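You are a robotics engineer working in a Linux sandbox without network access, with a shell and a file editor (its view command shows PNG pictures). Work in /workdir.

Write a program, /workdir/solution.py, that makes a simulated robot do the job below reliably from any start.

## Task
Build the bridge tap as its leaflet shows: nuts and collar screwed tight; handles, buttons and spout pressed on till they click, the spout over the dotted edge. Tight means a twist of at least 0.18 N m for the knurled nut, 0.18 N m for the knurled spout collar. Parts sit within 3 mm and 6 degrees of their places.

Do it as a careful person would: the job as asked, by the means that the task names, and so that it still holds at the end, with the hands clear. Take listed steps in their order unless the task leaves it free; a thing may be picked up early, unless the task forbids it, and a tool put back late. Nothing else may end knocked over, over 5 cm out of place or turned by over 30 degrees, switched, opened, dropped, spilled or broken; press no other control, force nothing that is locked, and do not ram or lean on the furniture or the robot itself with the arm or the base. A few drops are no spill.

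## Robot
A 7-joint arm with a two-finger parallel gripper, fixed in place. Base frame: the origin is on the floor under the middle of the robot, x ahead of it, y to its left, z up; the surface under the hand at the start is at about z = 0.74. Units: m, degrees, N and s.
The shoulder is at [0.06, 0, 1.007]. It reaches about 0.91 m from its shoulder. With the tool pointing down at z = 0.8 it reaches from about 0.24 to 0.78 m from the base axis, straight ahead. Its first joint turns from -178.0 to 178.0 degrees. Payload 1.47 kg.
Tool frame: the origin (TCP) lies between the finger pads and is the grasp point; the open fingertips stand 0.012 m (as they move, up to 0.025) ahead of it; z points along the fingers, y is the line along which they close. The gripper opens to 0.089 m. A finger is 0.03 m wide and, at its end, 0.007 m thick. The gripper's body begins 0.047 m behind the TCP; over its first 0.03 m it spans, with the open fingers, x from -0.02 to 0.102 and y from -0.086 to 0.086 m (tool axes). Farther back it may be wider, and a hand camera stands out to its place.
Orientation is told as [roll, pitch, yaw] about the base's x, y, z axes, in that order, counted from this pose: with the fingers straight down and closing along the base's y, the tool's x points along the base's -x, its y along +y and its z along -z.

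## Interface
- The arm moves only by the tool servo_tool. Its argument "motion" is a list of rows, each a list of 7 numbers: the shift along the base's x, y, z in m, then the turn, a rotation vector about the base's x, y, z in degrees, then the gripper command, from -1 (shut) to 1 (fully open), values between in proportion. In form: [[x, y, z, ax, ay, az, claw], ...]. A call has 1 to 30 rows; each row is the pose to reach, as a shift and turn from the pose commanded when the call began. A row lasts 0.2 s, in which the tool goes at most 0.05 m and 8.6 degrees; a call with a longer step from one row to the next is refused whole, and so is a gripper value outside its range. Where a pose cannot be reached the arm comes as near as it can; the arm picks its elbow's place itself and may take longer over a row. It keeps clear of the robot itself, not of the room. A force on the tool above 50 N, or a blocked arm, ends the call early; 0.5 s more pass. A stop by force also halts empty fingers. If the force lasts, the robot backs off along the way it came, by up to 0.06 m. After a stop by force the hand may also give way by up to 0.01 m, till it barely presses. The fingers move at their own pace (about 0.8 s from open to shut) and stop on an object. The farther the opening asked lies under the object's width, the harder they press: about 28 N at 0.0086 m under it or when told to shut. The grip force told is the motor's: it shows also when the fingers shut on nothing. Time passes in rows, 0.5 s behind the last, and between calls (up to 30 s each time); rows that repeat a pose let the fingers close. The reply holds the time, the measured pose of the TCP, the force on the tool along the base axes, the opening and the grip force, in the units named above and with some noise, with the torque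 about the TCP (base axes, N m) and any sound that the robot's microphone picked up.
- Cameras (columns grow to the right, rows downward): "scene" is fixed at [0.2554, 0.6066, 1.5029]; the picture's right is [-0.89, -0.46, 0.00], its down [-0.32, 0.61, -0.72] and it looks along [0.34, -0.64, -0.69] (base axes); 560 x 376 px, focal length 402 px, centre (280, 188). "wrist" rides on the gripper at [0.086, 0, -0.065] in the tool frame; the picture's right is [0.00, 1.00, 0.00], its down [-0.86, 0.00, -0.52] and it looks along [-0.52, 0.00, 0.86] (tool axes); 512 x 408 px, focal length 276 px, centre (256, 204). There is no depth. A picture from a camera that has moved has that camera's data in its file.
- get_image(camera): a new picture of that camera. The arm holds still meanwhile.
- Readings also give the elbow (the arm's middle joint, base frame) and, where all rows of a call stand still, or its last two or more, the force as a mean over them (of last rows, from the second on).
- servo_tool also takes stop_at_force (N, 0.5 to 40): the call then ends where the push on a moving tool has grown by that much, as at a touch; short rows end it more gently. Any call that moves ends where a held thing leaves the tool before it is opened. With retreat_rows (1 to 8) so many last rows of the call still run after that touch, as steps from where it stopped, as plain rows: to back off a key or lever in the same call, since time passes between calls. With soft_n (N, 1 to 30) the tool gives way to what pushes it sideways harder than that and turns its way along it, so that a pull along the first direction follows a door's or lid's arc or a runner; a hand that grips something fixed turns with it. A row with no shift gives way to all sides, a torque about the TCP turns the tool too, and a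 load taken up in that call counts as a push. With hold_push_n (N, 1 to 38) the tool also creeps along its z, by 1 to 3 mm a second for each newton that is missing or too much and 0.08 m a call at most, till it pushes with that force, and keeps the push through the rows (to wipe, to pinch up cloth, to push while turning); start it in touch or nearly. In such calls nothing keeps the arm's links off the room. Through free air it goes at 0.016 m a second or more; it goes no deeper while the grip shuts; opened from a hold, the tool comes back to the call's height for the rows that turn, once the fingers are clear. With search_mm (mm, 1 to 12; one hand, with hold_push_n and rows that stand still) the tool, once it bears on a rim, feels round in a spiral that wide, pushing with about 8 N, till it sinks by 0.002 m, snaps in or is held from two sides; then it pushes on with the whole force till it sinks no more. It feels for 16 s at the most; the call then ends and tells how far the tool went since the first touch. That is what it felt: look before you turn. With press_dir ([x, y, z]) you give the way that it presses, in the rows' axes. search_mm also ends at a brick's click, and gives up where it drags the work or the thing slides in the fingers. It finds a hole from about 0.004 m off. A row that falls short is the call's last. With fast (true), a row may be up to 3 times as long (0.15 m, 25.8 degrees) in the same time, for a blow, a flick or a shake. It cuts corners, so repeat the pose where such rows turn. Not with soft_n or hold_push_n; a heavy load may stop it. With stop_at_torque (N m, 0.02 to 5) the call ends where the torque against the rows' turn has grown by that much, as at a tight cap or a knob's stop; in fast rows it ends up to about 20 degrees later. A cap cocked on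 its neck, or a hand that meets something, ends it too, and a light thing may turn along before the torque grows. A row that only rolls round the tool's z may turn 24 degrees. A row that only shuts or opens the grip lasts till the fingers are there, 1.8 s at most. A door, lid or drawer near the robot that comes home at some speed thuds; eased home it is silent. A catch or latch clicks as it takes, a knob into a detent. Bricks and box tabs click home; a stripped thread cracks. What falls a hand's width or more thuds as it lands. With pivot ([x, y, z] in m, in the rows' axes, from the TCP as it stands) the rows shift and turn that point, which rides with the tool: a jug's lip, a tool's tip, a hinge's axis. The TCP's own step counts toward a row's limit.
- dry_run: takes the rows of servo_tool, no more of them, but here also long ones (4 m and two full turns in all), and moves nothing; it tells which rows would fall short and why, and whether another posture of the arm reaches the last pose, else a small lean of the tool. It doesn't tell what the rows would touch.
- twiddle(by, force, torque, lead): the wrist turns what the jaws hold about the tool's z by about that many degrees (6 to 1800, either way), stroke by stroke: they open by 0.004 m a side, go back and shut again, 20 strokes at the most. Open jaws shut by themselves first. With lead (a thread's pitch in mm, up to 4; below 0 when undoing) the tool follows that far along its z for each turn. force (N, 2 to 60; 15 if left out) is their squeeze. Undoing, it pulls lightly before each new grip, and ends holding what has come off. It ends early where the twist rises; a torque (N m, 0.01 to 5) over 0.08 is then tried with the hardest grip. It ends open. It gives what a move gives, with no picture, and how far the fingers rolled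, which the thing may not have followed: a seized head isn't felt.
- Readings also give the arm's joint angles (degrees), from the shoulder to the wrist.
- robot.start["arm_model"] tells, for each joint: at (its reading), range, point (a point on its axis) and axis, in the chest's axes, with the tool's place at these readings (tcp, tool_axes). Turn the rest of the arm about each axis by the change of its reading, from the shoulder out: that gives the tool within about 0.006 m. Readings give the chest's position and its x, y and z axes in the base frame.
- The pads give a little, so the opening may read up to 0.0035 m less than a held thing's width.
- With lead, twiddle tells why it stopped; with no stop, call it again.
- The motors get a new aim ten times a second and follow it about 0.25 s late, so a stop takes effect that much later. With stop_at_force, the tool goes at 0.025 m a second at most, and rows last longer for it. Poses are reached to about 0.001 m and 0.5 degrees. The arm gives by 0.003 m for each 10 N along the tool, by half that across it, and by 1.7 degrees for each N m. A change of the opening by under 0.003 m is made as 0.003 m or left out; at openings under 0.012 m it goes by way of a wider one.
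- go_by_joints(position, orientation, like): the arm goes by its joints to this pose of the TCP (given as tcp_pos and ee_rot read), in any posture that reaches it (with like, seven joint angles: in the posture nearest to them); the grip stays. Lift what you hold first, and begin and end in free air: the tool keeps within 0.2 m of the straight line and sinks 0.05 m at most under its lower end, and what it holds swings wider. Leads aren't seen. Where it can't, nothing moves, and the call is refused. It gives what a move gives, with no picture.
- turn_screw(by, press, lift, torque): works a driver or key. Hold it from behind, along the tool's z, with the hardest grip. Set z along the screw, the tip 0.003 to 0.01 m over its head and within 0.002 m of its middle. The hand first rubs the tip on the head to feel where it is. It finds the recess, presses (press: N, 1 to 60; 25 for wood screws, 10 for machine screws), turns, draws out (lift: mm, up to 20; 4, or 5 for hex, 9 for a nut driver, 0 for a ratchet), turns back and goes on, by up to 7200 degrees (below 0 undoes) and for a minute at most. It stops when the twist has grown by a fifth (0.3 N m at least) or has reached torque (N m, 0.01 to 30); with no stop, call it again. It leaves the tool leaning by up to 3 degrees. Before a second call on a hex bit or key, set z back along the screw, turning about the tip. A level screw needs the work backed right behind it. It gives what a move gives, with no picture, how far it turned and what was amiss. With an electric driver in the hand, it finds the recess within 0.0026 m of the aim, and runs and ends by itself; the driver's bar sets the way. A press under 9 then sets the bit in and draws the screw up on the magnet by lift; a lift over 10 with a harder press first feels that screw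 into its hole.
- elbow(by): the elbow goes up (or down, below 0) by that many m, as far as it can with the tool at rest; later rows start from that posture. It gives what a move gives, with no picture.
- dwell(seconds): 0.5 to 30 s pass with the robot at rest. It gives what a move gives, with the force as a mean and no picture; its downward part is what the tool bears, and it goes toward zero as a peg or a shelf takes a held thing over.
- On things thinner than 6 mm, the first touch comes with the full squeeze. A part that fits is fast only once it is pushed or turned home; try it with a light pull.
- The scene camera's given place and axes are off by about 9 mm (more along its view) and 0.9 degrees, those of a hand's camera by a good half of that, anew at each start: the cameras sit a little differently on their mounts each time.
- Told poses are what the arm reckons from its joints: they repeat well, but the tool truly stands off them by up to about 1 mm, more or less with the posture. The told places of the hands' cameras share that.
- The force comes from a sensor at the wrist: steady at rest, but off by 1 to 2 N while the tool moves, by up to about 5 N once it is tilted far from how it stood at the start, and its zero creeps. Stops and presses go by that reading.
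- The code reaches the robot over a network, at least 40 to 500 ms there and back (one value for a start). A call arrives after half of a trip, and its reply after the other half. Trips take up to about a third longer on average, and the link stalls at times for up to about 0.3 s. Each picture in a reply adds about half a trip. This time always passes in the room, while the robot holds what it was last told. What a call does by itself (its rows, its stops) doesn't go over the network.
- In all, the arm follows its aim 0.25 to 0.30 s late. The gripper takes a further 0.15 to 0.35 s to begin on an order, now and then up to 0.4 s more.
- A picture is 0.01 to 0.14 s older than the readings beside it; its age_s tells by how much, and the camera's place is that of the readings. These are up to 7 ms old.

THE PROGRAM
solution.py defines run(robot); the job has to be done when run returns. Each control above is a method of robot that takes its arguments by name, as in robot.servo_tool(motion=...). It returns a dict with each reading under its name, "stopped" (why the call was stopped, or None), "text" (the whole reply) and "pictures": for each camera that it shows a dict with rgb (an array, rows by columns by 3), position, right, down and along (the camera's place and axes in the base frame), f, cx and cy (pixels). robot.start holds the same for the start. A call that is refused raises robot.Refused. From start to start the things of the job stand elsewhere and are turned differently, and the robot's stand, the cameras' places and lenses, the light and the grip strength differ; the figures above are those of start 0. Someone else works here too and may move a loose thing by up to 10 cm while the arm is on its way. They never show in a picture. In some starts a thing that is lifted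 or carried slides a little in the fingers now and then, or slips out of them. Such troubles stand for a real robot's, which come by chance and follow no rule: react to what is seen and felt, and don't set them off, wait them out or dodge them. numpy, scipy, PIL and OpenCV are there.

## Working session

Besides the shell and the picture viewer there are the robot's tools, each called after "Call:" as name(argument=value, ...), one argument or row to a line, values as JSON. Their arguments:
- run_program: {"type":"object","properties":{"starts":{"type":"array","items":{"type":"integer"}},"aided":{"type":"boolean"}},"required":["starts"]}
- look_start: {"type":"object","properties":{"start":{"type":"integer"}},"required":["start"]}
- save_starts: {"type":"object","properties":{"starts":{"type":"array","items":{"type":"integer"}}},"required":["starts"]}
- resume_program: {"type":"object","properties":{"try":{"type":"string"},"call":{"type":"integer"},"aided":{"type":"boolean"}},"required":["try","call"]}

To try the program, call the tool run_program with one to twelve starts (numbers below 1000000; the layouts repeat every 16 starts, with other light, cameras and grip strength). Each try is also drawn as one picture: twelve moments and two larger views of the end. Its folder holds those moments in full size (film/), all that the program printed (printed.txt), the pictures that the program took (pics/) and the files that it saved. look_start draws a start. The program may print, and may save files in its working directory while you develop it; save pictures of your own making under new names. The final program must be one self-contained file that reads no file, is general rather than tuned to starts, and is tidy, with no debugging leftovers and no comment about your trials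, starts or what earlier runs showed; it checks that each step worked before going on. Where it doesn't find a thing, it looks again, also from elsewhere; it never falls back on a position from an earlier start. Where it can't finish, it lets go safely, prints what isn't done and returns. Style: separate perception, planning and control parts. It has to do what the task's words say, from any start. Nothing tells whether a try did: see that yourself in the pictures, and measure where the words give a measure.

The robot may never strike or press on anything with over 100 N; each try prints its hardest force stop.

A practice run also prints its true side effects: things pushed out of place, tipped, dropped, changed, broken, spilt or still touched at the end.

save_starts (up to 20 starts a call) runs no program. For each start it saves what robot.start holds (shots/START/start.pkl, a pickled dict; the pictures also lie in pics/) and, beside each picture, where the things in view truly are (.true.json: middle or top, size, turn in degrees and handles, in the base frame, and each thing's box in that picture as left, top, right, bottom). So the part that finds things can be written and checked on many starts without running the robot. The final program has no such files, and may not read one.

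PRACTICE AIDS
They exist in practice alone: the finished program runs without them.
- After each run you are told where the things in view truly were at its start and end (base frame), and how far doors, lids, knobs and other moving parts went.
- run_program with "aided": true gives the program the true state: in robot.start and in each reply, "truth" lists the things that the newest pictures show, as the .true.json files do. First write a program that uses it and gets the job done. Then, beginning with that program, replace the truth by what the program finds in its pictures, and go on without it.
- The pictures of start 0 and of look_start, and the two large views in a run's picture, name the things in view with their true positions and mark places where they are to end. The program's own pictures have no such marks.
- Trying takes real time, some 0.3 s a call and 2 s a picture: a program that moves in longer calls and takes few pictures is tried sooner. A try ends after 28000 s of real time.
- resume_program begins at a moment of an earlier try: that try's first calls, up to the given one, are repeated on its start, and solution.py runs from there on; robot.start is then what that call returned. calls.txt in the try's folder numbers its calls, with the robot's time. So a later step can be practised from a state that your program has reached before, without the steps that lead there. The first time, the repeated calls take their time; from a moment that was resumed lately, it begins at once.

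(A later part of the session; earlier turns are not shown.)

```bash
cd /workdir; cat src/58_grasps.py src/70_control.py
```

```text
@dataclass
class Grasp:
    pose: np.ndarray      # of the tool, in the part's frame
    width: float          # of the part between the pads
    opening: float        # of the fingers as they come and go


def pad_holds(band, leans):
    """Ways to hold a band with the pads closing along its y: tool poses in the part's frame, and their costs."""
    heights = np.linspace(band.low + 2, band.high - 2, min(int((band.high - band.low) / 8 + 1.5) | 1, 7))
    lean, height, across, depth = grid(leans, heights, (-11, -5.5, 0, 5.5, 11), (2, 3.5, 6, 8, 14))
    poses = (shift(band.offset * MM, 0, height * MM) @ turn(Y, lean) @ DOWN
             @ shift(across * MM, 0, depth * MM - tip_reach(band.width)))
    off_middle = np.abs(height - heights.mean()) / (band.high - band.low)
    return poses, 5 / depth + (across / 12) ** 2 + off_middle + 2 / band.radius


def lowest_hand_point(poses, width):
    """The height of the hand's lowest corner at each tool pose."""
    corners = np.concatenate([solid.corners() for solid in finger_solids(width) + PALM_SOLIDS])
    corners = corners[ConvexHull(corners).vertices]
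    return (poses[..., 2, :3] @ corners.T).min(-1) + poses[..., 2, 3]


def hand_fits(kind, grasp):
    """Whether the hand can come up to the part and shut with only its pads touching."""
    points = apply(inverse(grasp.pose), kind.skin)
    on_the_way = points + np.array([0, 0.01, 0.022, 0.036])[:, None, None] * Z
    return (distance_to(finger_solids(grasp.width), points).min() > -0.0008
            and distance_to(finger_solids(grasp.opening) + PALM_SOLIDS, on_the_way).min() > 0.002)


class GraspPlanner:
    """Chooses how to take a part and where to put it down."""

    STANDOFF = 0.05
    LINK_MARGIN = 0.004      # between other things and the spheres around the arm
    SLACK = 0.012            # how far the fingers may slide down the spout as they press it home
    YAWS = np.arange(0, 360, 15)

    def __init__(self, paths, gaps=(0.014, 0.008), margin=0.002):
        self.paths = paths
        self.scene = paths.scene
        self.gaps = gaps          # by how much the fingers open wider than a part, as far as there is room
        self.margin = margin      # between the hand and other things

    def room(self, tools, width, opening, without=None, lift=STANDOFF):
        """The room around the hand as it comes along its z, shuts and lifts; negative where that can't be done."""
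        standing, ground = self.scene.standing(without), self.scene.ground()[:2]
        points = np.concatenate([hand_points(width), hand_points(opening)])
        room = np.where(self.paths.kinematics.may_reach(tools), 0.02, -1)
        backs = [tools @ shift(z=-back) for back in (0, self.STANDOFF, 0.022)]
        for poses in backs + [shift(z=lift) @ tools, shift(z=lift / 2) @ tools]:
            left = np.flatnonzero(room > 0)
            if len(left):
                joints, reached = self.paths.kinematics.solve(poses[left])
                centres, radii = self.paths.kinematics.link_spheres(joints)
                hand = apply(poses[left], points)
                room[left] = np.minimum.reduce([
                    room[left], np.where(reached, 1, -1),
                    (distance_to(ground + standing, centres, 0.1) - radii).min(1) - self.LINK_MARGIN,
                    distance_to(standing, hand, 0.025).min(1) - self.margin,
                    np.where(distance_to(ground, hand, 0.005).min(1) > 0.0012, 1, -1)])
        return room

    def upright(self, part, tips, joints):
        """A grasp along a standing part's axis, with the fingertips that high above its foot; or None."""
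        width = part.kind.bands[0].width
        yaws = np.arange(0, 360, part.kind.period or 15)
        grasps = turn(Z, yaws) @ shift(z=tips + tip_reach(width)) @ DOWN
        tools = part.pose @ grasps
        for gap in self.gaps:
            room = self.room(tools, width, width + gap, part)
            if room.max() > 0:
                cost = self._awkwardness(tools, part.middle, joints, part) - np.minimum(room, 0.01) / 0.004
                return Grasp(grasps[np.where(room > 0, cost, np.inf).argmin()], width, width + gap)
        return None

    def _awkwardness(self, tools, target, joints, subject=None):
        """A cost for the wrist's roll, and for things between the camera at its standoff and the target."""
        roll = wrapped(self.paths.kinematics.guess(tools)[:, 6])
        cameras = apply(tools, CAMERA_PLACE[None] - self.STANDOFF * Z)
        rays = target + (cameras - target) * np.linspace(0.2, 1, 20)[:, None]
        hidden = distance_to(self.scene.standing(subject), rays).min(1) < 0.012
        return np.abs(roll - joints[6]) / 180 + (roll / 140) ** 4 + 2 * hidden

    def mounting_pose(self, place, period, grasp, lift, joints):
        """The place, turned about its axis by so many periods that the grasp best reaches it from above; or None."""
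        places = place @ turn(Z, np.arange(0, 360, period or 15))
        tools = places @ grasp.pose
        room = self.room(shift(z=0.006) @ tools, grasp.width, grasp.opening, lift=lift)
        cost = self._awkwardness(tools, position(place) + 0.03 * Z, joints) - room / 0.005
        return places[np.where(room > 0, cost, np.inf).argmin()] if room.max() > 0 else None

    def _seems_free(self, tools, width, without):
        """A quick test of reach and of a few of the hand's points."""
        opening = width + self.gaps[-1]
        tips = np.concatenate([solid.corners() for solid in finger_solids(opening)[::5]])
        free = (self.paths.kinematics.may_reach(tools)
                & (lowest_hand_point(tools, width) > self.scene.board[2, 3] - BOARD_THICKNESS))
        for points in (tips, hand_points(opening)[::-40], hand_points(opening)[::9]):
            if free.any():
                gaps = distance_to(self.scene.solids(without), apply(tools[free], points), 0.005)
                free[free] = gaps.min(1) > self.margin - 0.0008
        return free

    def _likely_holds(self, part, leans, bands=None):
        """The pad holds, from all sides, that seem free: their spins, unspun poses, widths and costs."""
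        found = []
        level_spin = 0 if part.kind.period else np.degrees(np.arctan2(part.pose[2, 1], part.pose[2, 0]))
        for band in bands or part.kind.bands:
            poses, costs = pad_holds(band, leans)
            for spin in np.add(band.spins, level_spin):
                tools = part.pose @ turn(Z, spin) @ poses
                free = self._seems_free(tools, band.width, part)
                found.append((np.full(free.sum(), spin), poses[free], np.full(free.sum(), band.width),
                              costs[free] + lean_of(tools[free]) / 50))
        return [np.concatenate(column) for column in zip(*found)]

    def _workable(self, part, poses, widths, costs):
        """Yields the index and the Grasp of the holds that work where the part lies, roughly the cheapest first."""
        costs = costs + np.random.default_rng(0).uniform(0, 0.5, len(costs))
        for batch in by_cost(costs, np.isfinite(costs), 32)[:150]:
            batch = batch[self.paths.usable(part.pose @ poses[batch], np.zeros((1, 3)), self.scene.solids(part),
                                            self.LINK_MARGIN)]
            for width, gap in product(np.unique(widths[batch]), self.gaps):
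                some = [i for i in batch[widths[batch] == width]
                        if hand_fits(part.kind, Grasp(poses[i], width, width + gap))]
                if some:
                    room = self.room(part.pose @ poses[some], width, width + gap, part)
                    yield from ((i, Grasp(poses[i], width, width + gap)) for i in np.array(some)[room > 0])

    def slanted(self, spout, place):
        """A grasp for the spout that serves both where it lies and at its place; or None.

        The pads close in the plane of its arch, so that its weight can't swing it, and the camera sees its foot.
        """
        spins, poses, widths, costs = self._likely_holds(spout, np.arange(-90, 91, 15))
        poses = turn(Z, spins) @ poses
        costs += np.abs(wrapped(spins - 90, 180)) / 10
        costs += np.maximum(40 - angle_between(position(poses @ shift_by(CAMERA_PLACE)), Z), 0) / 5
        lifted = shift(z=2 * self.STANDOFF) @ place
        costs[~self.paths.kinematics.may_reach(lifted @ poses)] = np.inf
        costs[~self._seems_free(place @ poses, widths.max(), spout)] = np.inf
        for _, grasp in self._workable(spout, poses, widths, costs):
            tools = shift(z=np.array([0, -self.SLACK])) @ place @ grasp.pose
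            if self.room(tools, grasp.width, grasp.opening, spout, 2 * self.STANDOFF).min() > 0.001:
                return grasp
        return None

    def restanding(self, part):
        """A grasp and a pose on free ground that bring the part nearer to standing within reach; or None.

        A part that is too far over is first laid on its side, and so is the spout, which can't stand.
        A small part may be let go a little askew or aloft.
        """
        bands, tilts, askew = None, np.arange(0, tilt_of(part.pose) + 45, 90), np.array([0, 8, 16, -8, -16])
        if part.kind is SPOUT:
            bands, tilts, askew = [replace(SPOUT.bands[0], spins=(90, 270))], [90], np.zeros(1)
        spins, poses, widths, costs = self._likely_holds(part, np.arange(-180, 180, 7.5), bands)
        for tilt in tilts:
            attitudes = turn(Y, np.r_[tilt + askew, -tilt - askew])
            hull = apply(turn(Z, 90), part.kind.shape.hull)
            attitudes = shift(z=-apply(attitudes, hull)[..., 2].min(1)) @ attitudes
            tools = attitudes[:, None] @ poses
            aloft = np.zeros(tools.shape[:2])
            for width in np.unique(widths):
                aloft[:, widths == width] = np.maximum(0.002 - lowest_hand_point(tools[:, widths == width], width), 0)
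            extra = np.abs(np.tile(askew, 2))[:, None] / 8 + aloft / 0.002 + lean_of(tools) / 50
            extra[aloft > 0.005] = np.inf
            best = extra.argmin(0)
            for i, grasp in islice(self._workable(part, turn(Z, spins) @ poses, widths, costs + extra.min(0)), 12):
                attitude = shift(z=aloft[best[i], i]) @ attitudes[best[i]] @ turn(Z, -spins[i])
                place = self.free_place(part.kind, attitude, grasp, part)
                if place is not None:
                    return grasp, place
        return None

    def dragging(self, part):
        """A tool pose with the shut fingertips on top of a part, and a shift that draws it nearer; or None."""
        inward = unit((self.paths.kinematics.shoulder - part.middle) * [1, 1, 0])
        points = apply(part.pose, part.kind.shape.points)
        top = points[points[:, 2] > points[:, 2].max() - MM]
        touch = top[np.argsort(-top @ inward)[:len(top) * 2 // 5]].mean(0)
        yaw, lean, roll = grid(np.arange(-90, 91, 15), np.arange(0, 70, 4), (0, 180))
        tools = turn_onto(X, inward) @ turn(Z, yaw) @ turn(Y, lean) @ DOWN @ turn(Z, roll)
        tips = apply(tools, np.concatenate([solid.corners() for solid in finger_solids(0)[::5]]))
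        lowest = tips[..., 2:] < tips[..., 2:].min(1, keepdims=True) + MM
        tools = placed_at(tools, touch - (tips * lowest).sum(1) / lowest.sum(1))
        room = self.room(tools, 0, 0, part)
        tools, yaw, room = tools[room > 0], yaw[room > 0], room[room > 0]
        for way in 0.05 * turn(Z, (0, 25, -25, 50, -50, 75, -75))[:, :3, :3] @ inward if len(tools) else ():
            track = shift_by(np.linspace(0 * way, way, 4))
            if distance_to(self.scene.standing(part), apply(track @ part.pose, part.kind.skin)).min() > 0.004:
                least = np.min([room] + [self.room(stage @ tools, 0, 0, part) for stage in track[1:]], 0)
                if least.max() > 0:
                    return tools[np.where(least > 0, least - np.abs(yaw) * 1e-4, -np.inf).argmax()], way
        return None

    def free_place(self, kind, attitude, grasp, without=None):
        """Where on level, open ground and well within reach a held part can be put down in that attitude; or None."""
        size, shoulder = 0.01, self.paths.kinematics.shoulder
        x, y = np.meshgrid(np.arange(-0.34, 0.341, size), np.arange(-0.6, 0.601, size), indexing="ij")
        outside = np.maximum(np.abs(x) - 0.125, np.abs(y) - 0.37)
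        cells = apply(self.scene.board, np.stack([x, y, -BOARD_THICKNESS * (outside > 0)], -1))
        space = np.minimum(distance_to(self.scene.standing(without), cells + 0.015 * Z, 0.07), 3 * np.abs(outside))
        away = norm((cells - shoulder)[..., :2])
        rows, columns = np.nonzero((space > 0.03) & (away > 0.33) & (away < 0.66))
        rows, columns = rows[::3], columns[::3]
        attitudes = turn(Z, self.YAWS) @ shift_by(-apply(attitude, kind.shape.middle[None])[0] * [1, 1, 0]) @ attitude
        footprints = apply(turn(Z, -yaw_of(self.scene.board)) @ attitudes, kind.skin[::4])[..., :2] / size
        spaces = ndimage.map_coordinates(space, [rows[:, None, None] + footprints[..., 0],
                                                 columns[:, None, None] + footprints[..., 1]], order=1).min(-1)
        spots = cells[rows, columns]
        costs = np.abs(away[rows, columns] - 0.52) / 0.1 - spaces.max(1) / 0.012 + np.abs(outside[rows, columns]) / 0.15
        costs[spaces.max(1) < 0.022] = np.inf
        for _ in range(6):
            if np.isinf(costs).all():
                break
            best = costs.argmin()
            costs[norm(spots - spots[best]) < 0.06] = np.inf
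            places = shift_by(spots[best]) @ attitudes[spaces[best] > 0.7 * spaces[best].max()]
            tools = places @ grasp.pose
            room = self.room(tools, grasp.width, grasp.opening, without)
            if room.max() > 0.004:
                outward = axis_of(tools) @ unit((spots[best] - shoulder) * [1, 1, 0])
                cost = self._awkwardness(tools, spots[best], np.zeros(7), without) - room / 0.005 - 2 * outward
                return places[np.where(room > 0.004, cost, np.inf).argmin()]
        return None

# ======================================================================================
# Control
# ======================================================================================

class Arm:
    """The robot's controls in terms of poses. `aim` follows the pose last commanded."""

    YIELD = 0.00012      # m for each N, by which a pressing tool gives way to the side in each round

    def __init__(self, robot, kinematics):
        self.robot = robot
        self.kinematics = kinematics
        self.reading = robot.start
        self.aim = self.pose
        self.asked_opening = self.opening
        self.free_force = self.force      # what the sensor read just before the last touch
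        self.clicked = False
        self.held = None             # the Part in the hand, with its pose in the tool frame
        self.grasp = None
        self.lost = None             # a Part that has left the fingers, with the pose where that was noticed

    @property
    def pose(self):
        pose = shift_by(self.reading["tcp_pos"])
        pose[:3, :3] = Rotation.from_euler("xyz", self.reading["ee_rot"], degrees=True).as_matrix()
        return pose @ DOWN

    @property
    def joints(self):
        return np.array(self.reading["joint angles"], float)

    @property
    def opening(self):
        return self.reading["gripper_width"]

    @property
    def force(self):
        return np.array(self.reading.get("mean force", self.reading["force"]), float)

    def _call(self, control, **arguments):
        try:
            self.reading = control(**arguments)
        except self.robot.Refused as refusal:
            raise Setback(f"a move was refused: {refusal}") from refusal
        self.clicked |= any(line.startswith("heard") and ("snap" in line or "click" in line)
                            for line in self.reading["text"].splitlines())

    def follow(self, waypoints, goal):
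        """Goes through the joint waypoints to the goal pose, in hops that stay close to the planned path."""
        hops = []
        for a, b in zip(waypoints, waypoints[1:]):
            count = int(max(np.abs(b - a)[:6].max() / 40, abs(b - a)[6] / 170)) + 1
            hops.extend(np.linspace(a, b, count + 1)[1:])
        poses = self.kinematics.forward(np.array(hops))[0]
        poses[-1] = goal
        for joints, pose in zip(hops, poses):
            angles = Rotation.from_matrix((pose @ DOWN)[:3, :3]).as_euler("xyz", degrees=True)
            try:
                self._call(self.robot.go_by_joints, position=position(pose).tolist(), orientation=angles.tolist(),
                           like=joints.tolist())
                self.aim = pose
            except Setback:
                self.slide(pose, 0.03)
            if self.reading["stopped"]:
                self.aim = self.pose
                raise Bump(f"the arm was stopped on its way: {self.reading['stopped']}")

    def slide(self, goal, stride=0.01, guard=None, hold=0):
        """Goes straight to the goal, stride by stride. With a guard force, tells whether it touched on the way."""
        whole = step_between(self.aim, goal)
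        count = int(max(norm(whole[:3]) / stride, norm(whole[3:]) / 6)) + 1
        poses = nudged(self.aim, whole * np.r_[np.arange(1, count + 1) / count, np.ones(hold)][:, None])
        claw = float(np.clip(2 * self.asked_opening / FULL_OPENING - 1, -1, 1))
        options = {"stop_at_force": guard} if guard else {}
        for first in range(0, len(poses), 30):
            start, batch = self.aim, poses[first:first + 30]
            rows = [step + [claw] for step in step_between(start, batch).tolist()]
            self._call(self.robot.servo_tool, motion=rows, **options)
            self.aim = batch[-1]
            if self.reading["stopped"] or "out of reach" in self.reading["text"]:
                step = step_between(start, batch[-1])
                share = (position(self.pose) - position(start)) @ step[:3] / max(step[:3] @ step[:3], 1e-12)
                self.aim = nudged(start, step * np.clip(share, 0, 1))
                if guard and "as much as was asked" in (self.reading["stopped"] or ""):
                    return True
                self.aim = self.pose
                if "blocked" in (self.reading["stopped"] or ""):
                    raise Bump(f"a straight move was stopped: {self.reading['stopped']}")
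                raise Setback(f"a straight move fell short: {self.reading['stopped'] or 'out of reach'}")
        return False

    def rest(self, rows=3):
        """Holds still till the readings are steady."""
        self.slide(self.aim, hold=rows - 1)

    def steer(self, goal, stride=0.01, guard=None, hold=0):
        """Like slide, but aims off by the servo's present error, so that the measured pose comes to the goal."""
        return self.slide(nudged(self.aim, step_between(self.pose, goal)), stride, guard, hold)

    def settle(self, goal, stride=0.01):
        for _ in range(3):
            self.steer(goal, stride, hold=3)
            if norm(position(self.pose) - position(goal)) < 0.00025:
                break

    def rise(self, height):
        self.slide(shift(z=height) @ self.aim, 0.008, hold=1)

    def withdraw(self, distance):
        self.slide(self.aim @ shift(z=-distance), 0.008, hold=1)

    def feel_down(self, depth, stride=0.002):
        """Goes down gently, and tells whether it touched something."""
        self.free_force = self.force
        return self.slide(shift(z=-depth) @ self.aim, stride, guard=3, hold=1)

    def open_to(self, opening):
        self.asked_opening, self.held = min(opening, FULL_OPENING), None
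        for _ in range(3):
            self.slide(self.aim)
            if abs(self.opening - self.asked_opening) < 0.003:
                break

    def grip(self, kind, grasp):
        self.asked_opening = 0
        self.slide(self.aim)
        self.rest()
        self.held, self.grasp = Part(kind, inverse(grasp.pose)), grasp
        self.check_hold()

    def check_hold(self):
        if self.held and not -0.0045 < self.opening - self.grasp.width < 0.003:
            self.lost, self.held = Part(self.held.kind, self.pose @ self.held.pose), None
            raise Setback(f"the {self.lost.kind.name} is not in the fingers as it should be")

    def points(self):
        """Points on the hand and on what it holds, in the tool frame."""
        points = hand_points(self.opening)
        return np.concatenate([points, apply(self.held.pose, self.held.kind.skin)]) if self.held else points

    def press(self, most, lowest, way=-Z):
        """Pushes that way, harder and harder, till a click, the force `most` or the TCP height `lowest`."""
        line, force, idle_rounds = self.aim, min(8, most), 0

        def level():
            return shift(z=self.pose[2, 3] - line[2, 3]) @ line

        for _ in range(30):
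            height = self.pose[2, 3]
            try:
                self.slide(nudged(level(), self.kinematics.give(self.joints, force * way)), 0.003, hold=3)
            except Setback:      # the arm is blocked, and can press no harder
                break
            line = shift_by(self.YIELD * (self.force - self.free_force + force * way) * [1, 1, 0]) @ line
            is_stuck = height - self.pose[2, 3] < 0.001
            idle_rounds = idle_rounds + 1 if is_stuck and force >= most else 0
            if self.clicked or self.pose[2, 3] < lowest or idle_rounds == 2:
                break
            force = min(force + 6 * is_stuck, most)
        self.slide(level(), 0.006, hold=2)

    def screw(self, torque, pitch, most_turns):
        """Screws down what is between the fingers, which end open; tells whether it came tight."""
        for _ in range(most_turns):
            self._call(self.robot.twiddle, by=360, force=20, lead=pitch, torque=torque)
            self.aim, self.asked_opening, self.held = self.pose, self.opening, None
            if "rose to the torque asked" in (self.reading["stopped"] or ""):
                return True
        return False

    def picture(self):
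        return self.robot.get_image(camera="wrist")["pictures"]["wrist"]


class Mover:
    """Moves the arm along planned paths, and picks parts up and puts them down."""

    def __init__(self, arm, paths):
        self.arm = arm
        self.paths = paths
        self.scene = paths.scene

    def travel(self, goal):
        waypoints = self.paths.route(self.arm.joints, goal, self.arm.points(), self.scene.solids())
        if waypoints is None:
            raise Setback("there is no clear way for the arm")
        self.arm.follow(waypoints, goal)
        self.arm.rest()
        self.arm.check_hold()

    def take(self, part, grasp):
        """From the standoff: comes up to the part and grips it."""
        tool = part.pose @ grasp.pose
        self.arm.settle(tool @ shift(z=-0.04))
        if self.arm.steer(tool @ shift(z=-0.001), 0.005, guard=6, hold=3):
            raise Setback(f"the hand met something on its way to the {part.kind.name}")
        self.arm.settle(tool, 0.002)
        self.scene.forget(part)
        self.arm.grip(part.kind, grasp)

    def lift(self):
        """Lifts the held part; one that holds fast is let go."""
        if self.arm.slide(shift(z=GraspPlanner.STANDOFF) @ self.arm.aim, 0.008, guard=14, hold=1):
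            self.release()
            raise Setback("the part holds fast")
        self.arm.check_hold()

    def put_down(self, place):
        """From above the place: lowers the held part till it is there or touches, lets go and withdraws."""
        tool = place @ inverse(self.arm.held.pose)
        if not self.arm.steer(shift(z=0.008) @ tool, 0.005, guard=5, hold=3):
            self.arm.feel_down(self.arm.pose[2, 3] - tool[2, 3] + 0.0005)
        self.release()
        self.arm.withdraw(GraspPlanner.STANDOFF)

    def drag(self, part, tool, way):
        """Sets the shut fingertips on a part that is too far away to be gripped, and draws it along the ground."""
        arm = self.arm
        arm.open_to(0)
        self.travel(shift(z=0.012) @ tool @ shift(z=-GraspPlanner.STANDOFF))
        arm.settle(shift(z=0.012) @ tool @ shift(z=-0.02))
        arm.settle(shift(z=0.004) @ tool, 0.005)
        if arm.feel_down(0.009, 0.001):
            for share in (0, 0.06, 0.06, 0.12, 0.26, 0.5):
                lacking = np.clip(5 - (arm.force - arm.free_force)[2], -2, 4)
                bearing = nudged(arm.aim, arm.kinematics.give(arm.joints, -lacking * Z))
                arm.slide(shift_by(share * way) @ bearing, 0.001, hold=3)
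            part.pose = shift_by(way) @ part.pose
        arm.rise(GraspPlanner.STANDOFF)

    def release(self):
        """Lets go of the held part, which then counts as loose."""
        self.scene.loose.append(Part(self.arm.held.kind, self.arm.pose @ self.arm.held.pose))
        self.arm.open_to(self.arm.grasp.opening)

    def back_off(self):
        """Opens the empty hand a little and draws it back, as far as the arm has room for that."""
        self.arm.open_to(self.arm.opening + 0.008)
        backs, solids = self.arm.pose @ shift(z=-np.array([0.04, 0.07, 0.1])), self.scene.solids()
        if self.paths.usable(backs[:1], np.zeros((1, 3)), solids, 0)[0]:
            self.arm.withdraw(0.1 if self.paths.usable(backs[1:], self.arm.points(), solids, 0.004).all() else 0.04)
```

```bash
cd /workdir; cat src/80_observer.py
```

```text
class Observer:
    """Takes the camera to where it can see, and keeps the scene up to date."""

    OVERVIEW = [(0, 0), (-0.1, -0.3), (0.12, -0.3), (0.16, 0), (0.12, 0.28), (-0.1, 0.3), (-0.14, 0)]
    LEAST_SCORES = {SEAT: 40, NUT: 42, BUSH: 20, COLLAR: 60}      # for the kinds that a bare socket resembles

    def __init__(self, mover):
        self.mover = mover
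        self.arm, self.paths, self.scene = mover.arm, mover.paths, mover.scene
        self.camera = Camera()
        self.slip_at_grip = None

    def snap(self):
        return View(self.arm.picture(), self.camera, self.arm.pose, self.arm.opening)

    def look(self, target, distance, slant, count=1, subject=None, earlier=()):
        """Pictures of the target from up to `count` different sides, with the fingers opened out of the way."""
        views, sights = [], [unit(target - position(view.pose)) for view in earlier]
        for _ in range(count + 2):
            points = self.arm.points()
            if not self.arm.held:
                points = np.concatenate([points, hand_points(FULL_OPENING)])
            tool = self.paths.viewpoint(target, distance, points, self.arm.joints, sights, slant, subject)
            if tool is None:
                break
            sights.append(unit(target - apply(tool, CAMERA_PLACE[None])[0]))
            if self.paths.route(self.arm.joints, tool, self.arm.points(), self.scene.solids()) is not None:
                self.mover.travel(tool)
                if not self.arm.held and self.arm.asked_opening < FULL_OPENING:
                    self.arm.open_to(FULL_OPENING)
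                views.append(self.snap())
            if len(views) == count:
                break
        return views

    def look_over(self, frame, places, distance):
        return [view for x, y in places for view in self.look(position(frame @ shift(x, y)), distance, 5)]

    def survey(self):
        """Finds the tap, then everything around it, and calibrates the camera on the way."""
        self.arm.rise(max(0, self.scene.unknown_below + 0.07 - self.arm.pose[2, 3]))
        self.scene.body, views = self._find_body()
        views += self.look_over(self.scene.body, self.OVERVIEW, 0.4)
        self.scene.body, _ = fit_body(views, self.scene.body, (6, 4, 2), (0.008, 0.008, 0.008, 3))
        self.scene.map_fixtures(views)
        self.scene.unknown_below = self.scene.board[2, 3] + 0.06
        near = self.look(position(self.scene.body @ shift(z=0.11)), 0.18, 33, 3)
        for side, slant in product((RED_SIDE, BLUE_SIDE), (10, 35)):
            near += self.look(position(self.scene.body @ shift(0, side * MM, 0.11)), 0.15, slant, earlier=near[-3:])
        self.scene.body, share = calibrate(self.camera, near, self.scene.body)
        if share < 0.3:
            raise Setback("the pictures of the tap's body don't agree")
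        self.scene.map_fixtures(views)
        self.scene.map_parts(views)
        self.scene.unknown_below = 0

    def _find_body(self):
        """Looks first where the scene camera points, then all over the arm's reach."""
        fixed = self.arm.robot.start["pictures"]["scene"]
        eye, along = np.array(fixed["position"]), np.array(fixed["along"])
        first = eye + along * (NOMINAL_BOARD_HEIGHT - eye[2]) / along[2]
        ring = position(turn(Z, [0, -30, 30, -60, 60, -15, 15, -45, 45]) @ shift(0.62, 0, NOMINAL_BOARD_HEIGHT))
        views = []
        for target in [first, first, *ring]:
            views += self.look(target, 0.4, 15, earlier=views[-1:])
            body = find_body(views[-3:], NOMINAL_BOARD_HEIGHT)
            if body is not None:
                return body, views
        raise Setback("the tap's body is not to be seen")

    def find(self, kind):
        """A loose part of that kind, looked at from close by just now. Where none is known, it is searched for."""
        def promise(part):
            return (part.kind is kind, part.evidence > 0, np.isinf(part.evidence),
                    -tilt_of(part.pose) / 300 - norm(part.middle - self.paths.kinematics.shoulder))

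        for search in (lambda: self.sweep(1), self.doubt_all, lambda: self.search_slab(kind),
                       lambda: self.sweep(1.6), self.doubt_all, None):
            for _ in range(20):
                likely = [part for part in self.scene.loose if part.kind is kind or part.evidence == 0]
                if not likely:
                    break
                part = self.inspect(max(likely, key=promise))
                if part and part.kind is kind:
                    return part
            if search:
                search()
        raise Unfinished(f"no {kind.name} is to be found")

    def doubt_all(self):
        """Marks every small part that was seen only from afar for a closer look."""
        for part in self.scene.loose:
            if part.kind is not SPOUT and not part.views:
                part.evidence = 0.0

    def search_slab(self, kind):
        """Looks for a part that has come to lie on the body's slab, among the pillars."""
        for side in (RED_SIDE, MIDDLE, BLUE_SIDE):
            middle = self.scene.body @ shift(0, side * MM, 0.055)
            views = self.look(position(middle), 0.19, 35, 3)
            for spot in position(middle @ shift(*grid((-0.036, 0, 0.036), (-0.025, 0.025)))):
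                part = views and self.scene.identify(views, spot, [kind])
                if part:
                    return self.scene.loose.append(part)

    def sweep(self, spread):
        """Looks over the board and its surroundings once more, from lower down."""
        lengthwise = np.linspace(-0.34, 0.34, 5) * np.sqrt(spread)
        places = [(-0.12 * spread, y) for y in lengthwise] + [(0.11, y) for y in lengthwise[::-1]]
        self.scene.map_parts(self.look_over(self.scene.board, places, 0.26 * np.sqrt(spread)))

    def inspect(self, guess):
        """Looks at a part from three sides; returns what truly lies there, if anything does."""
        if guess.kind is SPOUT:
            return self._inspect_spout(guess)
        views = self.look(guess.middle, 0.16, 30, 3, guess)
        self.scene.forget(guess)
        part = self.scene.identify(views, guess.middle) if views else None
        if part and part.evidence > 0:
            is_lying = abs(tilt_of(part.pose) - 90) < 20
            if part.kind.two_faced and axis_of(part.pose) @ (axis_of(guess.pose) if is_lying else Z) < 0:
                part.pose = part.pose @ part.kind.flip
            part.views = views
            self.scene.refine(part, views)
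            self.scene.loose.append(part)
        if views:
            self.scene.map_parts(views)
        if part is None and guess.evidence > 0:
            self.search_below(guess)
        return part if part in self.scene.loose else None

    def uprightness(self, part):
        """Looks very closely at a standing two-faced part; the result is low if its chamfer is on top."""
        views = self.look(part.middle, 0.115, 35, 3, part)
        return uprightness(part, part.views + views, self.scene.standing(part))

    def _inspect_spout(self, spout):
        """The spout is looked for where it was last, and then as lying farther and farther around there."""
        for reach in (0, 0.14, 0.28):
            if reach:
                views = self.look(spout.middle, 0.3 + reach / 2, 15, 3, spout)
                spout.pose, _ = recognise_spout(views, spout.middle * [1, 1, 0] + self.scene.board[2, 3] * Z,
                                                self.scene.ground(), reach)
            spout.views = self.look(spout.middle, 0.26, 45 if tilt_of(spout.pose) < 10 else 25, 3, spout)
            before = spout.pose
            self.scene.refine(spout, spout.views)
            if share_in_place(SPOUT, spout.views, spout.pose, self.scene.standing(spout)) > Scene.LEAST_SHARE:
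                self.scene.loose = [part for part in self.scene.loose
                                    if part is spout or distance_to(spout.solids, part.middle) > 0.005]
                self.scene.keep_out = []
                return spout
            spout.pose = before
        raise Unfinished("the spout is not to be found")

    def search_below(self, lost):
        """Looks from well above for a part that has left the fingers or its place."""
        spot = lost.middle * [1, 1, 0] + (self.scene.board[2, 3] + 0.01) * Z
        if lost.kind is SPOUT:
            self.scene.loose.append(Part(SPOUT, shift_by(spot) @ turn(X, 90) @ shift_by(-SPOUT.shape.middle)))
        else:
            self.scene.map_parts(self.look(spot, 0.3, 15, 3))

    def confirm(self, part):
        """A last look at a part from the standoff: it must still be there."""
        view, solids = self.snap(), self.scene.standing(part)
        now, *before = (evidence(part.kind.shape, part.pose[None], each, 0.001)[0] for each in [view] + part.views)
        if part.kind is SPOUT:
            may_be_gone = share_in_place(SPOUT, [view], part.pose, solids) < Scene.LEAST_SHARE
        else:
            may_be_gone = view.shows(part.middle[None], solids)[0]
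        if may_be_gone and now < 0.3 * np.mean(before):
            if part.kind is not SPOUT:
                self.scene.forget(part)
                self.search_below(part)
            raise Setback(f"the {part.kind.name} is no longer where it was")
        self.scene.refine(part, part.views + [view])

    def examine(self, kind, home, rise):
        """The part of that kind that sits between its home and `rise` above that, if there is one."""
        if kind is SPOUT:
            return self._examine_spout(home, rise)
        part = Part(kind, home @ shift(z=rise / 2))
        self.scene.loose = [other for other in self.scene.loose if norm(other.middle - part.middle) > 0.03] + [part]
        try:
            views = self.look(part.middle, 0.16, 40, 2, part)
        finally:
            self.scene.forget(part)
        if not views:
            raise Setback(f"the camera can't get near the {kind.name}'s place")
        pose, score = find_on_socket(kind, views, home, rise, self.scene.tap())
        return Part(kind, pose, score, views) if score > self.LEAST_SCORES.get(kind, 12) else None

    def _examine_spout(self, home, rise):
        """Till the spout is found, here or elsewhere, the arm keeps out of all the room in which it may stand."""
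        self.scene.keep_out = moved(SPOUT_SWEEP, home)
        known = next((part for part in self.scene.loose if part.kind is SPOUT), None)
        views = self.look(position(home) + 0.15 * Z, 0.3, 45, 3, known)
        if not views:
            raise Setback("the camera can't get near the spout's place")
        pose, share = find_spout_on_socket(views, home, rise, self.scene.tap())
        if share < Scene.LEAST_SHARE:
            if not known:
                self.search_below(Part(SPOUT, home))
            return None
        self.scene.forget(known)
        self.scene.keep_out = []
        return Part(SPOUT, pose, share, views)

    def locate_body(self, view):
        """Refines the body's pose on one picture, taken from the working posture; tells whether that bore it out."""
        hiding = [solid for part in self.scene.mounted for solid in moved(part.solids, self.scene.body)]
        hiding += moved(self.arm.held.solids, view.tool)
        body, share = fit_body([view], self.scene.body, (4, 3, 2, 1.5), (0.002, 0.002, 0.0001, 0.5), hiding)
        if share > 0.3:
            self.scene.body = body
        return share > 0.3

    def relocate_body(self):
        """Looks for the body afresh, in case it has been moved."""
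        before = self.scene.body
        views = self.look(position(before), 0.36, 15, 3)
        body = find_body(views, before[2, 3])
        if body is None:
            raise Setback("the tap's body is not to be seen")
        body, _ = fit_body(views, shift(z=before[2, 3] - body[2, 3]) @ body, (6, 4, 2, 1.5), (0.008, 0.008, 0.0001, 3))
        if norm(apply(body, BODY_EDGES[0]) - apply(before, BODY_EDGES[0])).max() > 0.003:
            self.scene.body = body

    def note_grip(self):
        """Looks at a small part just gripped, so that later pictures can be compared with this one."""
        if self.arm.held.kind is not SPOUT:
            self.slip_at_grip, _ = fit_slip(self.arm.held, self.snap(), np.zeros(3))

    def locate_held(self, view):
        """Finds how the held part has slipped in the fingers, as far as that shows; it must still be held well.

        On the long spout a slide looks much like a swing, so it has to show where it was gripped.
        """
        held = self.arm.held
        if held.kind is SPOUT:
            slip, share = find_slip(held, view, np.zeros(3))
            foot, seen = position(view.tool @ np.array([held.pose, slipped(held.pose, view.opening, slip)]))
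            is_well_held = share > 0.3 and norm(np.cross(seen - foot, unit(foot - position(view.pose)))) < 0.0045
            slip *= not is_well_held
        else:
            slip = find_slip(held, view, self.slip_at_grip)[0] - self.slip_at_grip
            slip *= [abs(slip[0]) > 0.002, abs(slip[1]) * held.kind.height > 0.11, 0]
            is_well_held = abs(slip[0]) < 0.008 and abs(slip[1]) < 9
        held.pose = slipped(held.pose, view.opening, slip)
        if not is_well_held:
            raise Setback(f"the {held.kind.name} has slipped in the fingers")
```

```bash
cd /workdir; cat src/90_job.py
```

```text
# ======================================================================================
# Job
# ======================================================================================

LET_GO, PRESS, CLICK, SCREW = "let go", "press", "click", "screw"


@dataclass(eq=False)
class Step:
    """One part to mount. Measures are in millimetres; heights are those of the part's foot over the board."""
    kind: Kind
    side: float
    tips: float          # how high above its foot the fingertips take the part
    brink: float         # where it would stand on top instead of going in or over
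    entered: float       # below which it is surely going in or over
    home: float
    fastening: str
    yaw: float = 0.0

    @property
    def name(self):
        sides = {RED_SIDE: "red side", MIDDLE: "middle", BLUE_SIDE: "blue side"}
        return f"{self.kind.name} ({sides[self.side]})"

    @property
    def place(self):
        """Its home in the body's frame."""
        return shift(0, self.side * MM, self.home * MM) @ turn(Z, self.yaw)

    @property
    def drop(self):
        """How far above its home the fingers must let it go, in metres."""
        return self.above_home(self.brink - self.tips) if self.kind is SEAT else 0.0

    def above_home(self, height):
        return (height - self.home) * MM


def both_sides(red_kind, blue_kind, *measures):
    return [Step(red_kind, RED_SIDE, *measures), Step(blue_kind, BLUE_SIDE, *measures)]


LEAFLET = [*both_sides(SEAT, SEAT, 5.5, 114, 111.5, 82, LET_GO),
           *both_sides(RED_CARTRIDGE, BLUE_CARTRIDGE, 32, 114, 112.3, 92, PRESS),
           *both_sides(NUT, NUT, 2, 113.5, 111.3, 104, SCREW),
           *both_sides(SHROUD, SHROUD, 3, 117, 104, 100, LET_GO),
           *both_sides(HANDLE, HANDLE, 23.5, 146, 143, 130, CLICK),
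           *both_sides(RED_BUTTON, BLUE_BUTTON, 6.5, 158, 155.3, 152, CLICK),
           Step(BUSH, MIDDLE, 6.5, 124, 124, 119, PRESS),
           Step(COLLAR, MIDDLE, 8, 123, 120.8, 114, SCREW),
           Step(SPOUT, MIDDLE, 0, 135, 131, 95, CLICK, yaw=180)]


class Builder:
    """Works through the leaflet."""

    TRIES = 8
    HOVER = 0.04
    GENTLE, FIRM, HARD = 7, 30, 39      # N
    TIGHT = 0.26                        # N m, with a margin over what the task asks
    THREAD_PITCH = 1.5                  # mm
    PECKS = np.concatenate([[np.zeros(3)]] + [radius * MM * turn(Z, np.arange(count) * 360 / count)[:, :3, 0]
                                              for radius, count in ((1, 6), (2.2, 8))])

    def __init__(self, robot):
        kinematics = Kinematics(robot.start)
        self.scene = Scene()
        self.arm = Arm(robot, kinematics)
        self.paths = Pathfinder(kinematics, self.scene)
        self.grasps = GraspPlanner(self.paths)
        tight_grasps = [GraspPlanner(self.paths, (0.005,), margin) for margin in (0.0005, -0.001)]
        self.all_grasps = [self.grasps] + tight_grasps
        self.mover = Mover(self.arm, self.paths)
        self.observer = Observer(self.mover)
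        self.to_do = list(LEAFLET)
        self.begun = None            # the step whose part may have been left on the tap
        self.failures = Counter()    # in the present step: of each way to move a part, and of each kind of setback

    def build(self):
        self.keep_trying(self.observer.survey)
        while self.to_do:
            step = self.to_do[0]
            self.keep_trying(self.mount, step)
            self.scene.mounted.append(Part(step.kind, step.place))
            self.to_do.pop(0)
            self.failures.clear()
            print(f"mounted: {step.name}")

    def keep_trying(self, action, *arguments):
        for _ in range(self.TRIES):
            try:
                return action(*arguments)
            except (Setback, ValueError) as setback:      # a ValueError comes from a fit with nothing to work on
                self.note(setback)
                self.recover()
        raise Unfinished("too many tries went wrong")

    def note(self, setback):
        print(f"trying again, as {setback}")
        self.failures[type(setback)] += 1
        if self.failures[Bump] == 3:
            raise Unfinished("the arm keeps meeting something")

    def recover(self):
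        """Gets the hand clear and empty, and looks for anything that it has lost."""
        for _ in range(4):
            try:
                if self.arm.held:
                    self.arm.check_hold()
                    self.lay_aside()
                else:
                    self.mover.back_off()
                lost, self.arm.lost = self.arm.lost, None
                return lost and self.observer.search_below(lost)
            except (Setback, ValueError) as setback:
                self.note(setback)
        raise Unfinished("the hand can't get clear")

    def lay_aside(self):
        """Puts the held part down on free ground: standing if it can be, the spout on its side."""
        held = self.arm.held
        self.mover.lift()
        grasp = replace(self.arm.grasp, pose=inverse(held.pose))
        attitudes = list(turn(X, (90, -90))) if held.kind is SPOUT else [np.eye(4)]
        attitudes.append(placed_at(self.arm.pose @ held.pose, np.zeros(3)))
        for attitude, grasps in product(attitudes, self.all_grasps):
            lowest = apply(attitude, held.kind.shape.hull)[:, 2].min()
            aloft = max(0, lowest + 0.003 - lowest_hand_point(attitude @ grasp.pose, grasp.width))
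            place = grasps.free_place(held.kind, shift(z=aloft - lowest) @ attitude, grasp) if aloft < 0.02 else None
            if place is not None:
                self.carry_to(place)
                self.begun = None
                return
        self.let_go()

    def let_go(self):
        """Lowers whatever the hand holds till it touches, lets go of it there and draws back."""
        if self.arm.held:
            self.arm.feel_down(self.arm.pose[2, 3] - NOMINAL_BOARD_HEIGHT + BOARD_THICKNESS, 0.005)
            self.mover.release()
        self.mover.back_off()

    def mount(self, step):
        """Does a step, going on from where an earlier try has left its part, and checks the result."""
        left = self.examine(step) if self.begun is step else None
        if left and step.kind is SEAT:
            return self.free_seat(step)
        if left and step.kind is SPOUT and self.is_near_home(step, left, 0.008):
            return self.press_on_arch(step, left)
        if left and step.kind is not SPOUT and self.is_near_home(step, left, step.above_home(step.entered)):
            home = self.regrip(step, left)
        else:
            if left:
                self.scene.loose.append(left)
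                self.restand(left)
            self.begun = None
            self.fetch(step)
            self.begun = step
            home = self.hover_over(step)
            self.insert(step, home)
        self.fasten(step, home)
        self.verify(step)

    # Fetching

    def fetch(self, step):
        """Gets the step's part into the hand, first standing it the right way up and within easy reach."""
        least_uprightness = [0.035]
        for _ in range(9):
            part = self.observer.find(step.kind)
            if step.kind is SPOUT:
                grasp = self.grasps.slanted(part, self.scene.body @ step.place)
            else:
                grasp = self.grasps.upright(part, step.tips * MM, self.arm.joints) if part.stands else None
            if grasp and step.kind.two_faced and len(least_uprightness) < 3:
                upright = self.observer.uprightness(part)
                if upright < least_uprightness[-1]:       # once turned over, it only has to look better than before
                    least_uprightness.append(upright)
                    part.pose, grasp = part.pose @ step.kind.flip, None
            if grasp:
                return self.pick(part, grasp)
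            self.restand(part)
        raise Setback(f"the {step.kind.name} won't stand")

    def pick(self, part, grasp):
        self.approach(part, grasp)
        self.observer.confirm(part)
        self.mover.take(part, grasp)
        self.observer.note_grip()
        self.mover.lift()

    def approach(self, part, grasp):
        self.arm.open_to(grasp.opening)
        self.mover.travel(part.pose @ grasp.pose @ shift(z=-GraspPlanner.STANDOFF))

    def restand(self, part, depth=2):
        """Brings the part nearer to standing within reach, or else moves a thing that is in the way of that."""
        ways = [(grasps.restanding, self.transfer) for grasps in self.all_grasps]
        ways.append((self.all_grasps[1].dragging, self.mover.drag))
        for planner, action in sorted(ways, key=lambda way: self.failures[way[0]] // 2):
            plan = planner(part)
            if plan:
                self.failures[planner] += 1      # taken back once it has worked
                action(part, *plan)
                self.failures[planner] -= 1
                return
            hindrance = depth and self.hindrance(part, planner)
            if hindrance:
                hindrance = self.observer.inspect(hindrance)
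                if hindrance:
                    self.restand(hindrance, depth - 1)
                return
        raise Setback(f"the {part.kind.name} is out of reach")

    def hindrance(self, part, planner):
        """The loose thing without which the planner would find a way for the part, if there is one."""
        loose = self.scene.loose
        others = [other for other in loose if other is not part
                  and distance_to(other.solids, part.middle, 1) < (0.3 if other.kind is SPOUT else 0.1)]
        try:
            for other in sorted(others, key=lambda other: other.kind is SPOUT):
                self.scene.loose = [each for each in loose if each is not other]
                if planner(part):
                    return other
        finally:
            self.scene.loose = loose
        return None

    def transfer(self, part, grasp, place):
        self.pick(part, grasp)
        self.carry_to(place)

    def carry_to(self, place):
        self.mover.travel(shift(z=GraspPlanner.STANDOFF) @ place @ inverse(self.arm.held.pose))
        self.mover.put_down(place)

    # Mounting

    def hover_over(self, step):
        """Brings the held part over its place; returns the tool pose at which the part would be home."""
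        lift = step.above_home(step.brink) + self.HOVER
        place = self.grasps.mounting_pose(self.scene.body @ step.place @ shift(z=step.drop), step.kind.period,
                                          self.arm.grasp, lift - step.drop, self.arm.joints)
        if place is None:
            raise Setback(f"the hand has no room to mount the {step.name}")
        place = inverse(self.scene.body) @ place @ shift(z=-step.drop)
        for is_last_look in (False, True):
            self.mover.travel(self.scene.body @ place @ shift(z=lift) @ self.arm.grasp.pose)
            view = self.observer.snap()
            self.observer.locate_held(view)
            if self.observer.locate_body(view) or is_last_look:
                break
            self.observer.relocate_body()
        return self.scene.body @ place @ inverse(self.arm.held.pose)

    def insert(self, step, home):
        """Lowers the part into or over its socket, trying a little to the sides where it stands on the brink."""
        self.arm.clicked = False
        brink = shift(z=step.above_home(step.brink)) @ home
        entered = home[2, 3] + step.above_home(step.entered)
        self.arm.settle(placed_at(home, position(home) + (self.arm.pose[2, 3] - home[2, 3]) * Z))
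        if self.arm.steer(shift(z=0.006) @ brink, 0.004, guard=4, hold=3):
            raise Setback(f"the {step.kind.name} touched too early")
        for peck in self.PECKS:
            self.arm.settle(shift_by(peck + 0.002 * Z) @ brink)
            self.arm.feel_down(self.arm.pose[2, 3] - home[2, 3] - step.drop + 0.002, 0.0015)
            if self.arm.pose[2, 3] > entered:
                self.arm.press(self.GENTLE, entered - 0.001)
            self.arm.check_hold()
            if self.arm.pose[2, 3] < entered:
                return
            self.arm.slide(shift(z=brink[2, 3] + 0.002 - self.arm.pose[2, 3]) @ self.arm.aim, 0.004, hold=3)
        raise Setback(f"the {step.kind.name} won't go on")

    def regrip(self, step, part):
        """Takes hold of a part that is on its socket but not yet home; returns the tool pose for its home."""
        home = self.scene.body @ step.place
        offset = inverse(home) @ part.pose
        part.pose = home @ shift(z=offset[2, 3]) @ turn(Z, yaw_of(offset))
        self.scene.loose.append(part)
        grasp = self.grasps.upright(part, step.tips * MM, self.arm.joints)
        if grasp is None:
            raise Setback(f"the hand has no room to take the {step.name} again")
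        self.approach(part, grasp)
        self.mover.take(part, grasp)
        self.arm.feel_down(max(offset[2, 3], 0) + 0.002)
        return shift(z=-offset[2, 3]) @ part.pose @ grasp.pose

    def fasten(self, step, home):
        """Screws or presses the held part home, lets go and withdraws."""
        if step.fastening == SCREW:
            is_fast = self.arm.screw(self.TIGHT, self.THREAD_PITCH, 8)
        else:
            force = self.GENTLE if step.fastening == LET_GO else self.HARD if step.kind is SPOUT else self.FIRM
            slack = GraspPlanner.SLACK - 0.003 if step.kind is SPOUT else 0.001 if step.fastening == LET_GO else 0.003
            self.arm.press(force, home[2, 3] + step.drop - slack)
            self.arm.open_to(self.arm.grasp.opening)
            is_fast = step.fastening == LET_GO or self.arm.clicked
        self.arm.withdraw(GraspPlanner.STANDOFF)
        if not is_fast and step.fastening != SCREW and step.kind is not SPOUT:
            top = self.scene.body @ step.place @ shift(z=step.kind.height)
            is_fast = abs(self.press_on_top(top, self.HARD)) < 0.0018
        if not is_fast:
            raise Setback(f"the {step.name} is not home")

    def press_on_top(self, top, force, way=-Z):
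        """Presses with the shut fingertips toward that place; tells how far above it they end."""
        goal = position(top) + tip_reach(0) * Z
        self.arm.open_to(0)
        self.arm.settle(placed_at(self.arm.pose, goal + 0.025 * Z))
        if self.arm.feel_down(0.035):
            self.arm.press(force, goal[2] - 0.016, way)
        excess = self.arm.pose[2, 3] - goal[2]
        self.arm.withdraw(0.03)
        return excess

    def go_above(self, top, period):
        """Brings the upright hand over that place, turned like it but for a multiple of the period."""
        grasp = Grasp(shift(z=tip_reach(0)) @ DOWN, 0, 0)
        place = self.grasps.mounting_pose(top, period, grasp, self.HOVER, self.arm.joints)
        if place is None:
            raise Setback("the hand has no room to press from above")
        self.mover.travel(shift(z=self.HOVER) @ place @ grasp.pose)

    def free_seat(self, step):
        """Nudges a seat that has caught in its socket's mouth; it drops, or else the cartridge takes it along."""
        mouth = self.scene.body @ shift(0, step.side * MM, step.brink * MM)
        self.go_above(mouth, SEAT.period)
        if self.press_on_top(mouth, self.GENTLE) > 0.004:
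            raise Setback(f"the {step.name} is stuck on its socket")

    def press_on_arch(self, step, spout):
        """Presses the spout harder than the pads can: on top of its arch, and toward its socket so that it can't jam."""
        self.scene.loose.append(spout)
        top = placed_at(turn(Z, yaw_of(spout.pose)) @ ARCH_TOP, position(spout.pose @ ARCH_TOP))
        self.go_above(top, 180)
        self.press_on_top(top, self.HARD + 4, unit(position(spout.pose @ shift(z=0.02)) - position(top)))
        if not self.arm.clicked:
            raise Setback(f"the {step.name} does not click")

    # Checking

    def examine(self, step):
        """The step's part if it shows on its socket. A seat shows only while it is in the socket's mouth."""
        start = step.above_home(step.brink - 12) if step.kind is SEAT else 0
        return self.observer.examine(step.kind, self.scene.body @ step.place @ shift(z=start),
                                     step.above_home(step.brink + 4) - start)

    def is_near_home(self, step, part, height):
        """Whether the part sits straight and square on its socket, no more than that height above its home."""
        offset = inverse(self.scene.body @ step.place) @ part.pose
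        is_square = not step.kind.period or abs(wrapped(yaw_of(offset), step.kind.period)) < 4
        return offset[2, 3] < height and norm(offset[:2, 3]) < 0.004 and tilt_of(offset) < 6 and is_square

    def verify(self, step):
        """Looks at a part that neither clicks nor is felt to be home."""
        if step.fastening in (LET_GO, SCREW):
            part = self.examine(step)
            if step.kind is SEAT:
                if part:
                    self.free_seat(step)
            elif not (part and self.is_near_home(step, part, 0.002)):
                raise Setback(f"the {step.name} does not show in its place")


def run(robot):
    builder = Builder(robot)
    try:
        builder.build()
    except Unfinished as reason:
        print(f"stopped, as {reason}; not done: {', '.join(step.name for step in builder.to_do)}")
        with suppress(Setback):
            builder.let_go()
```

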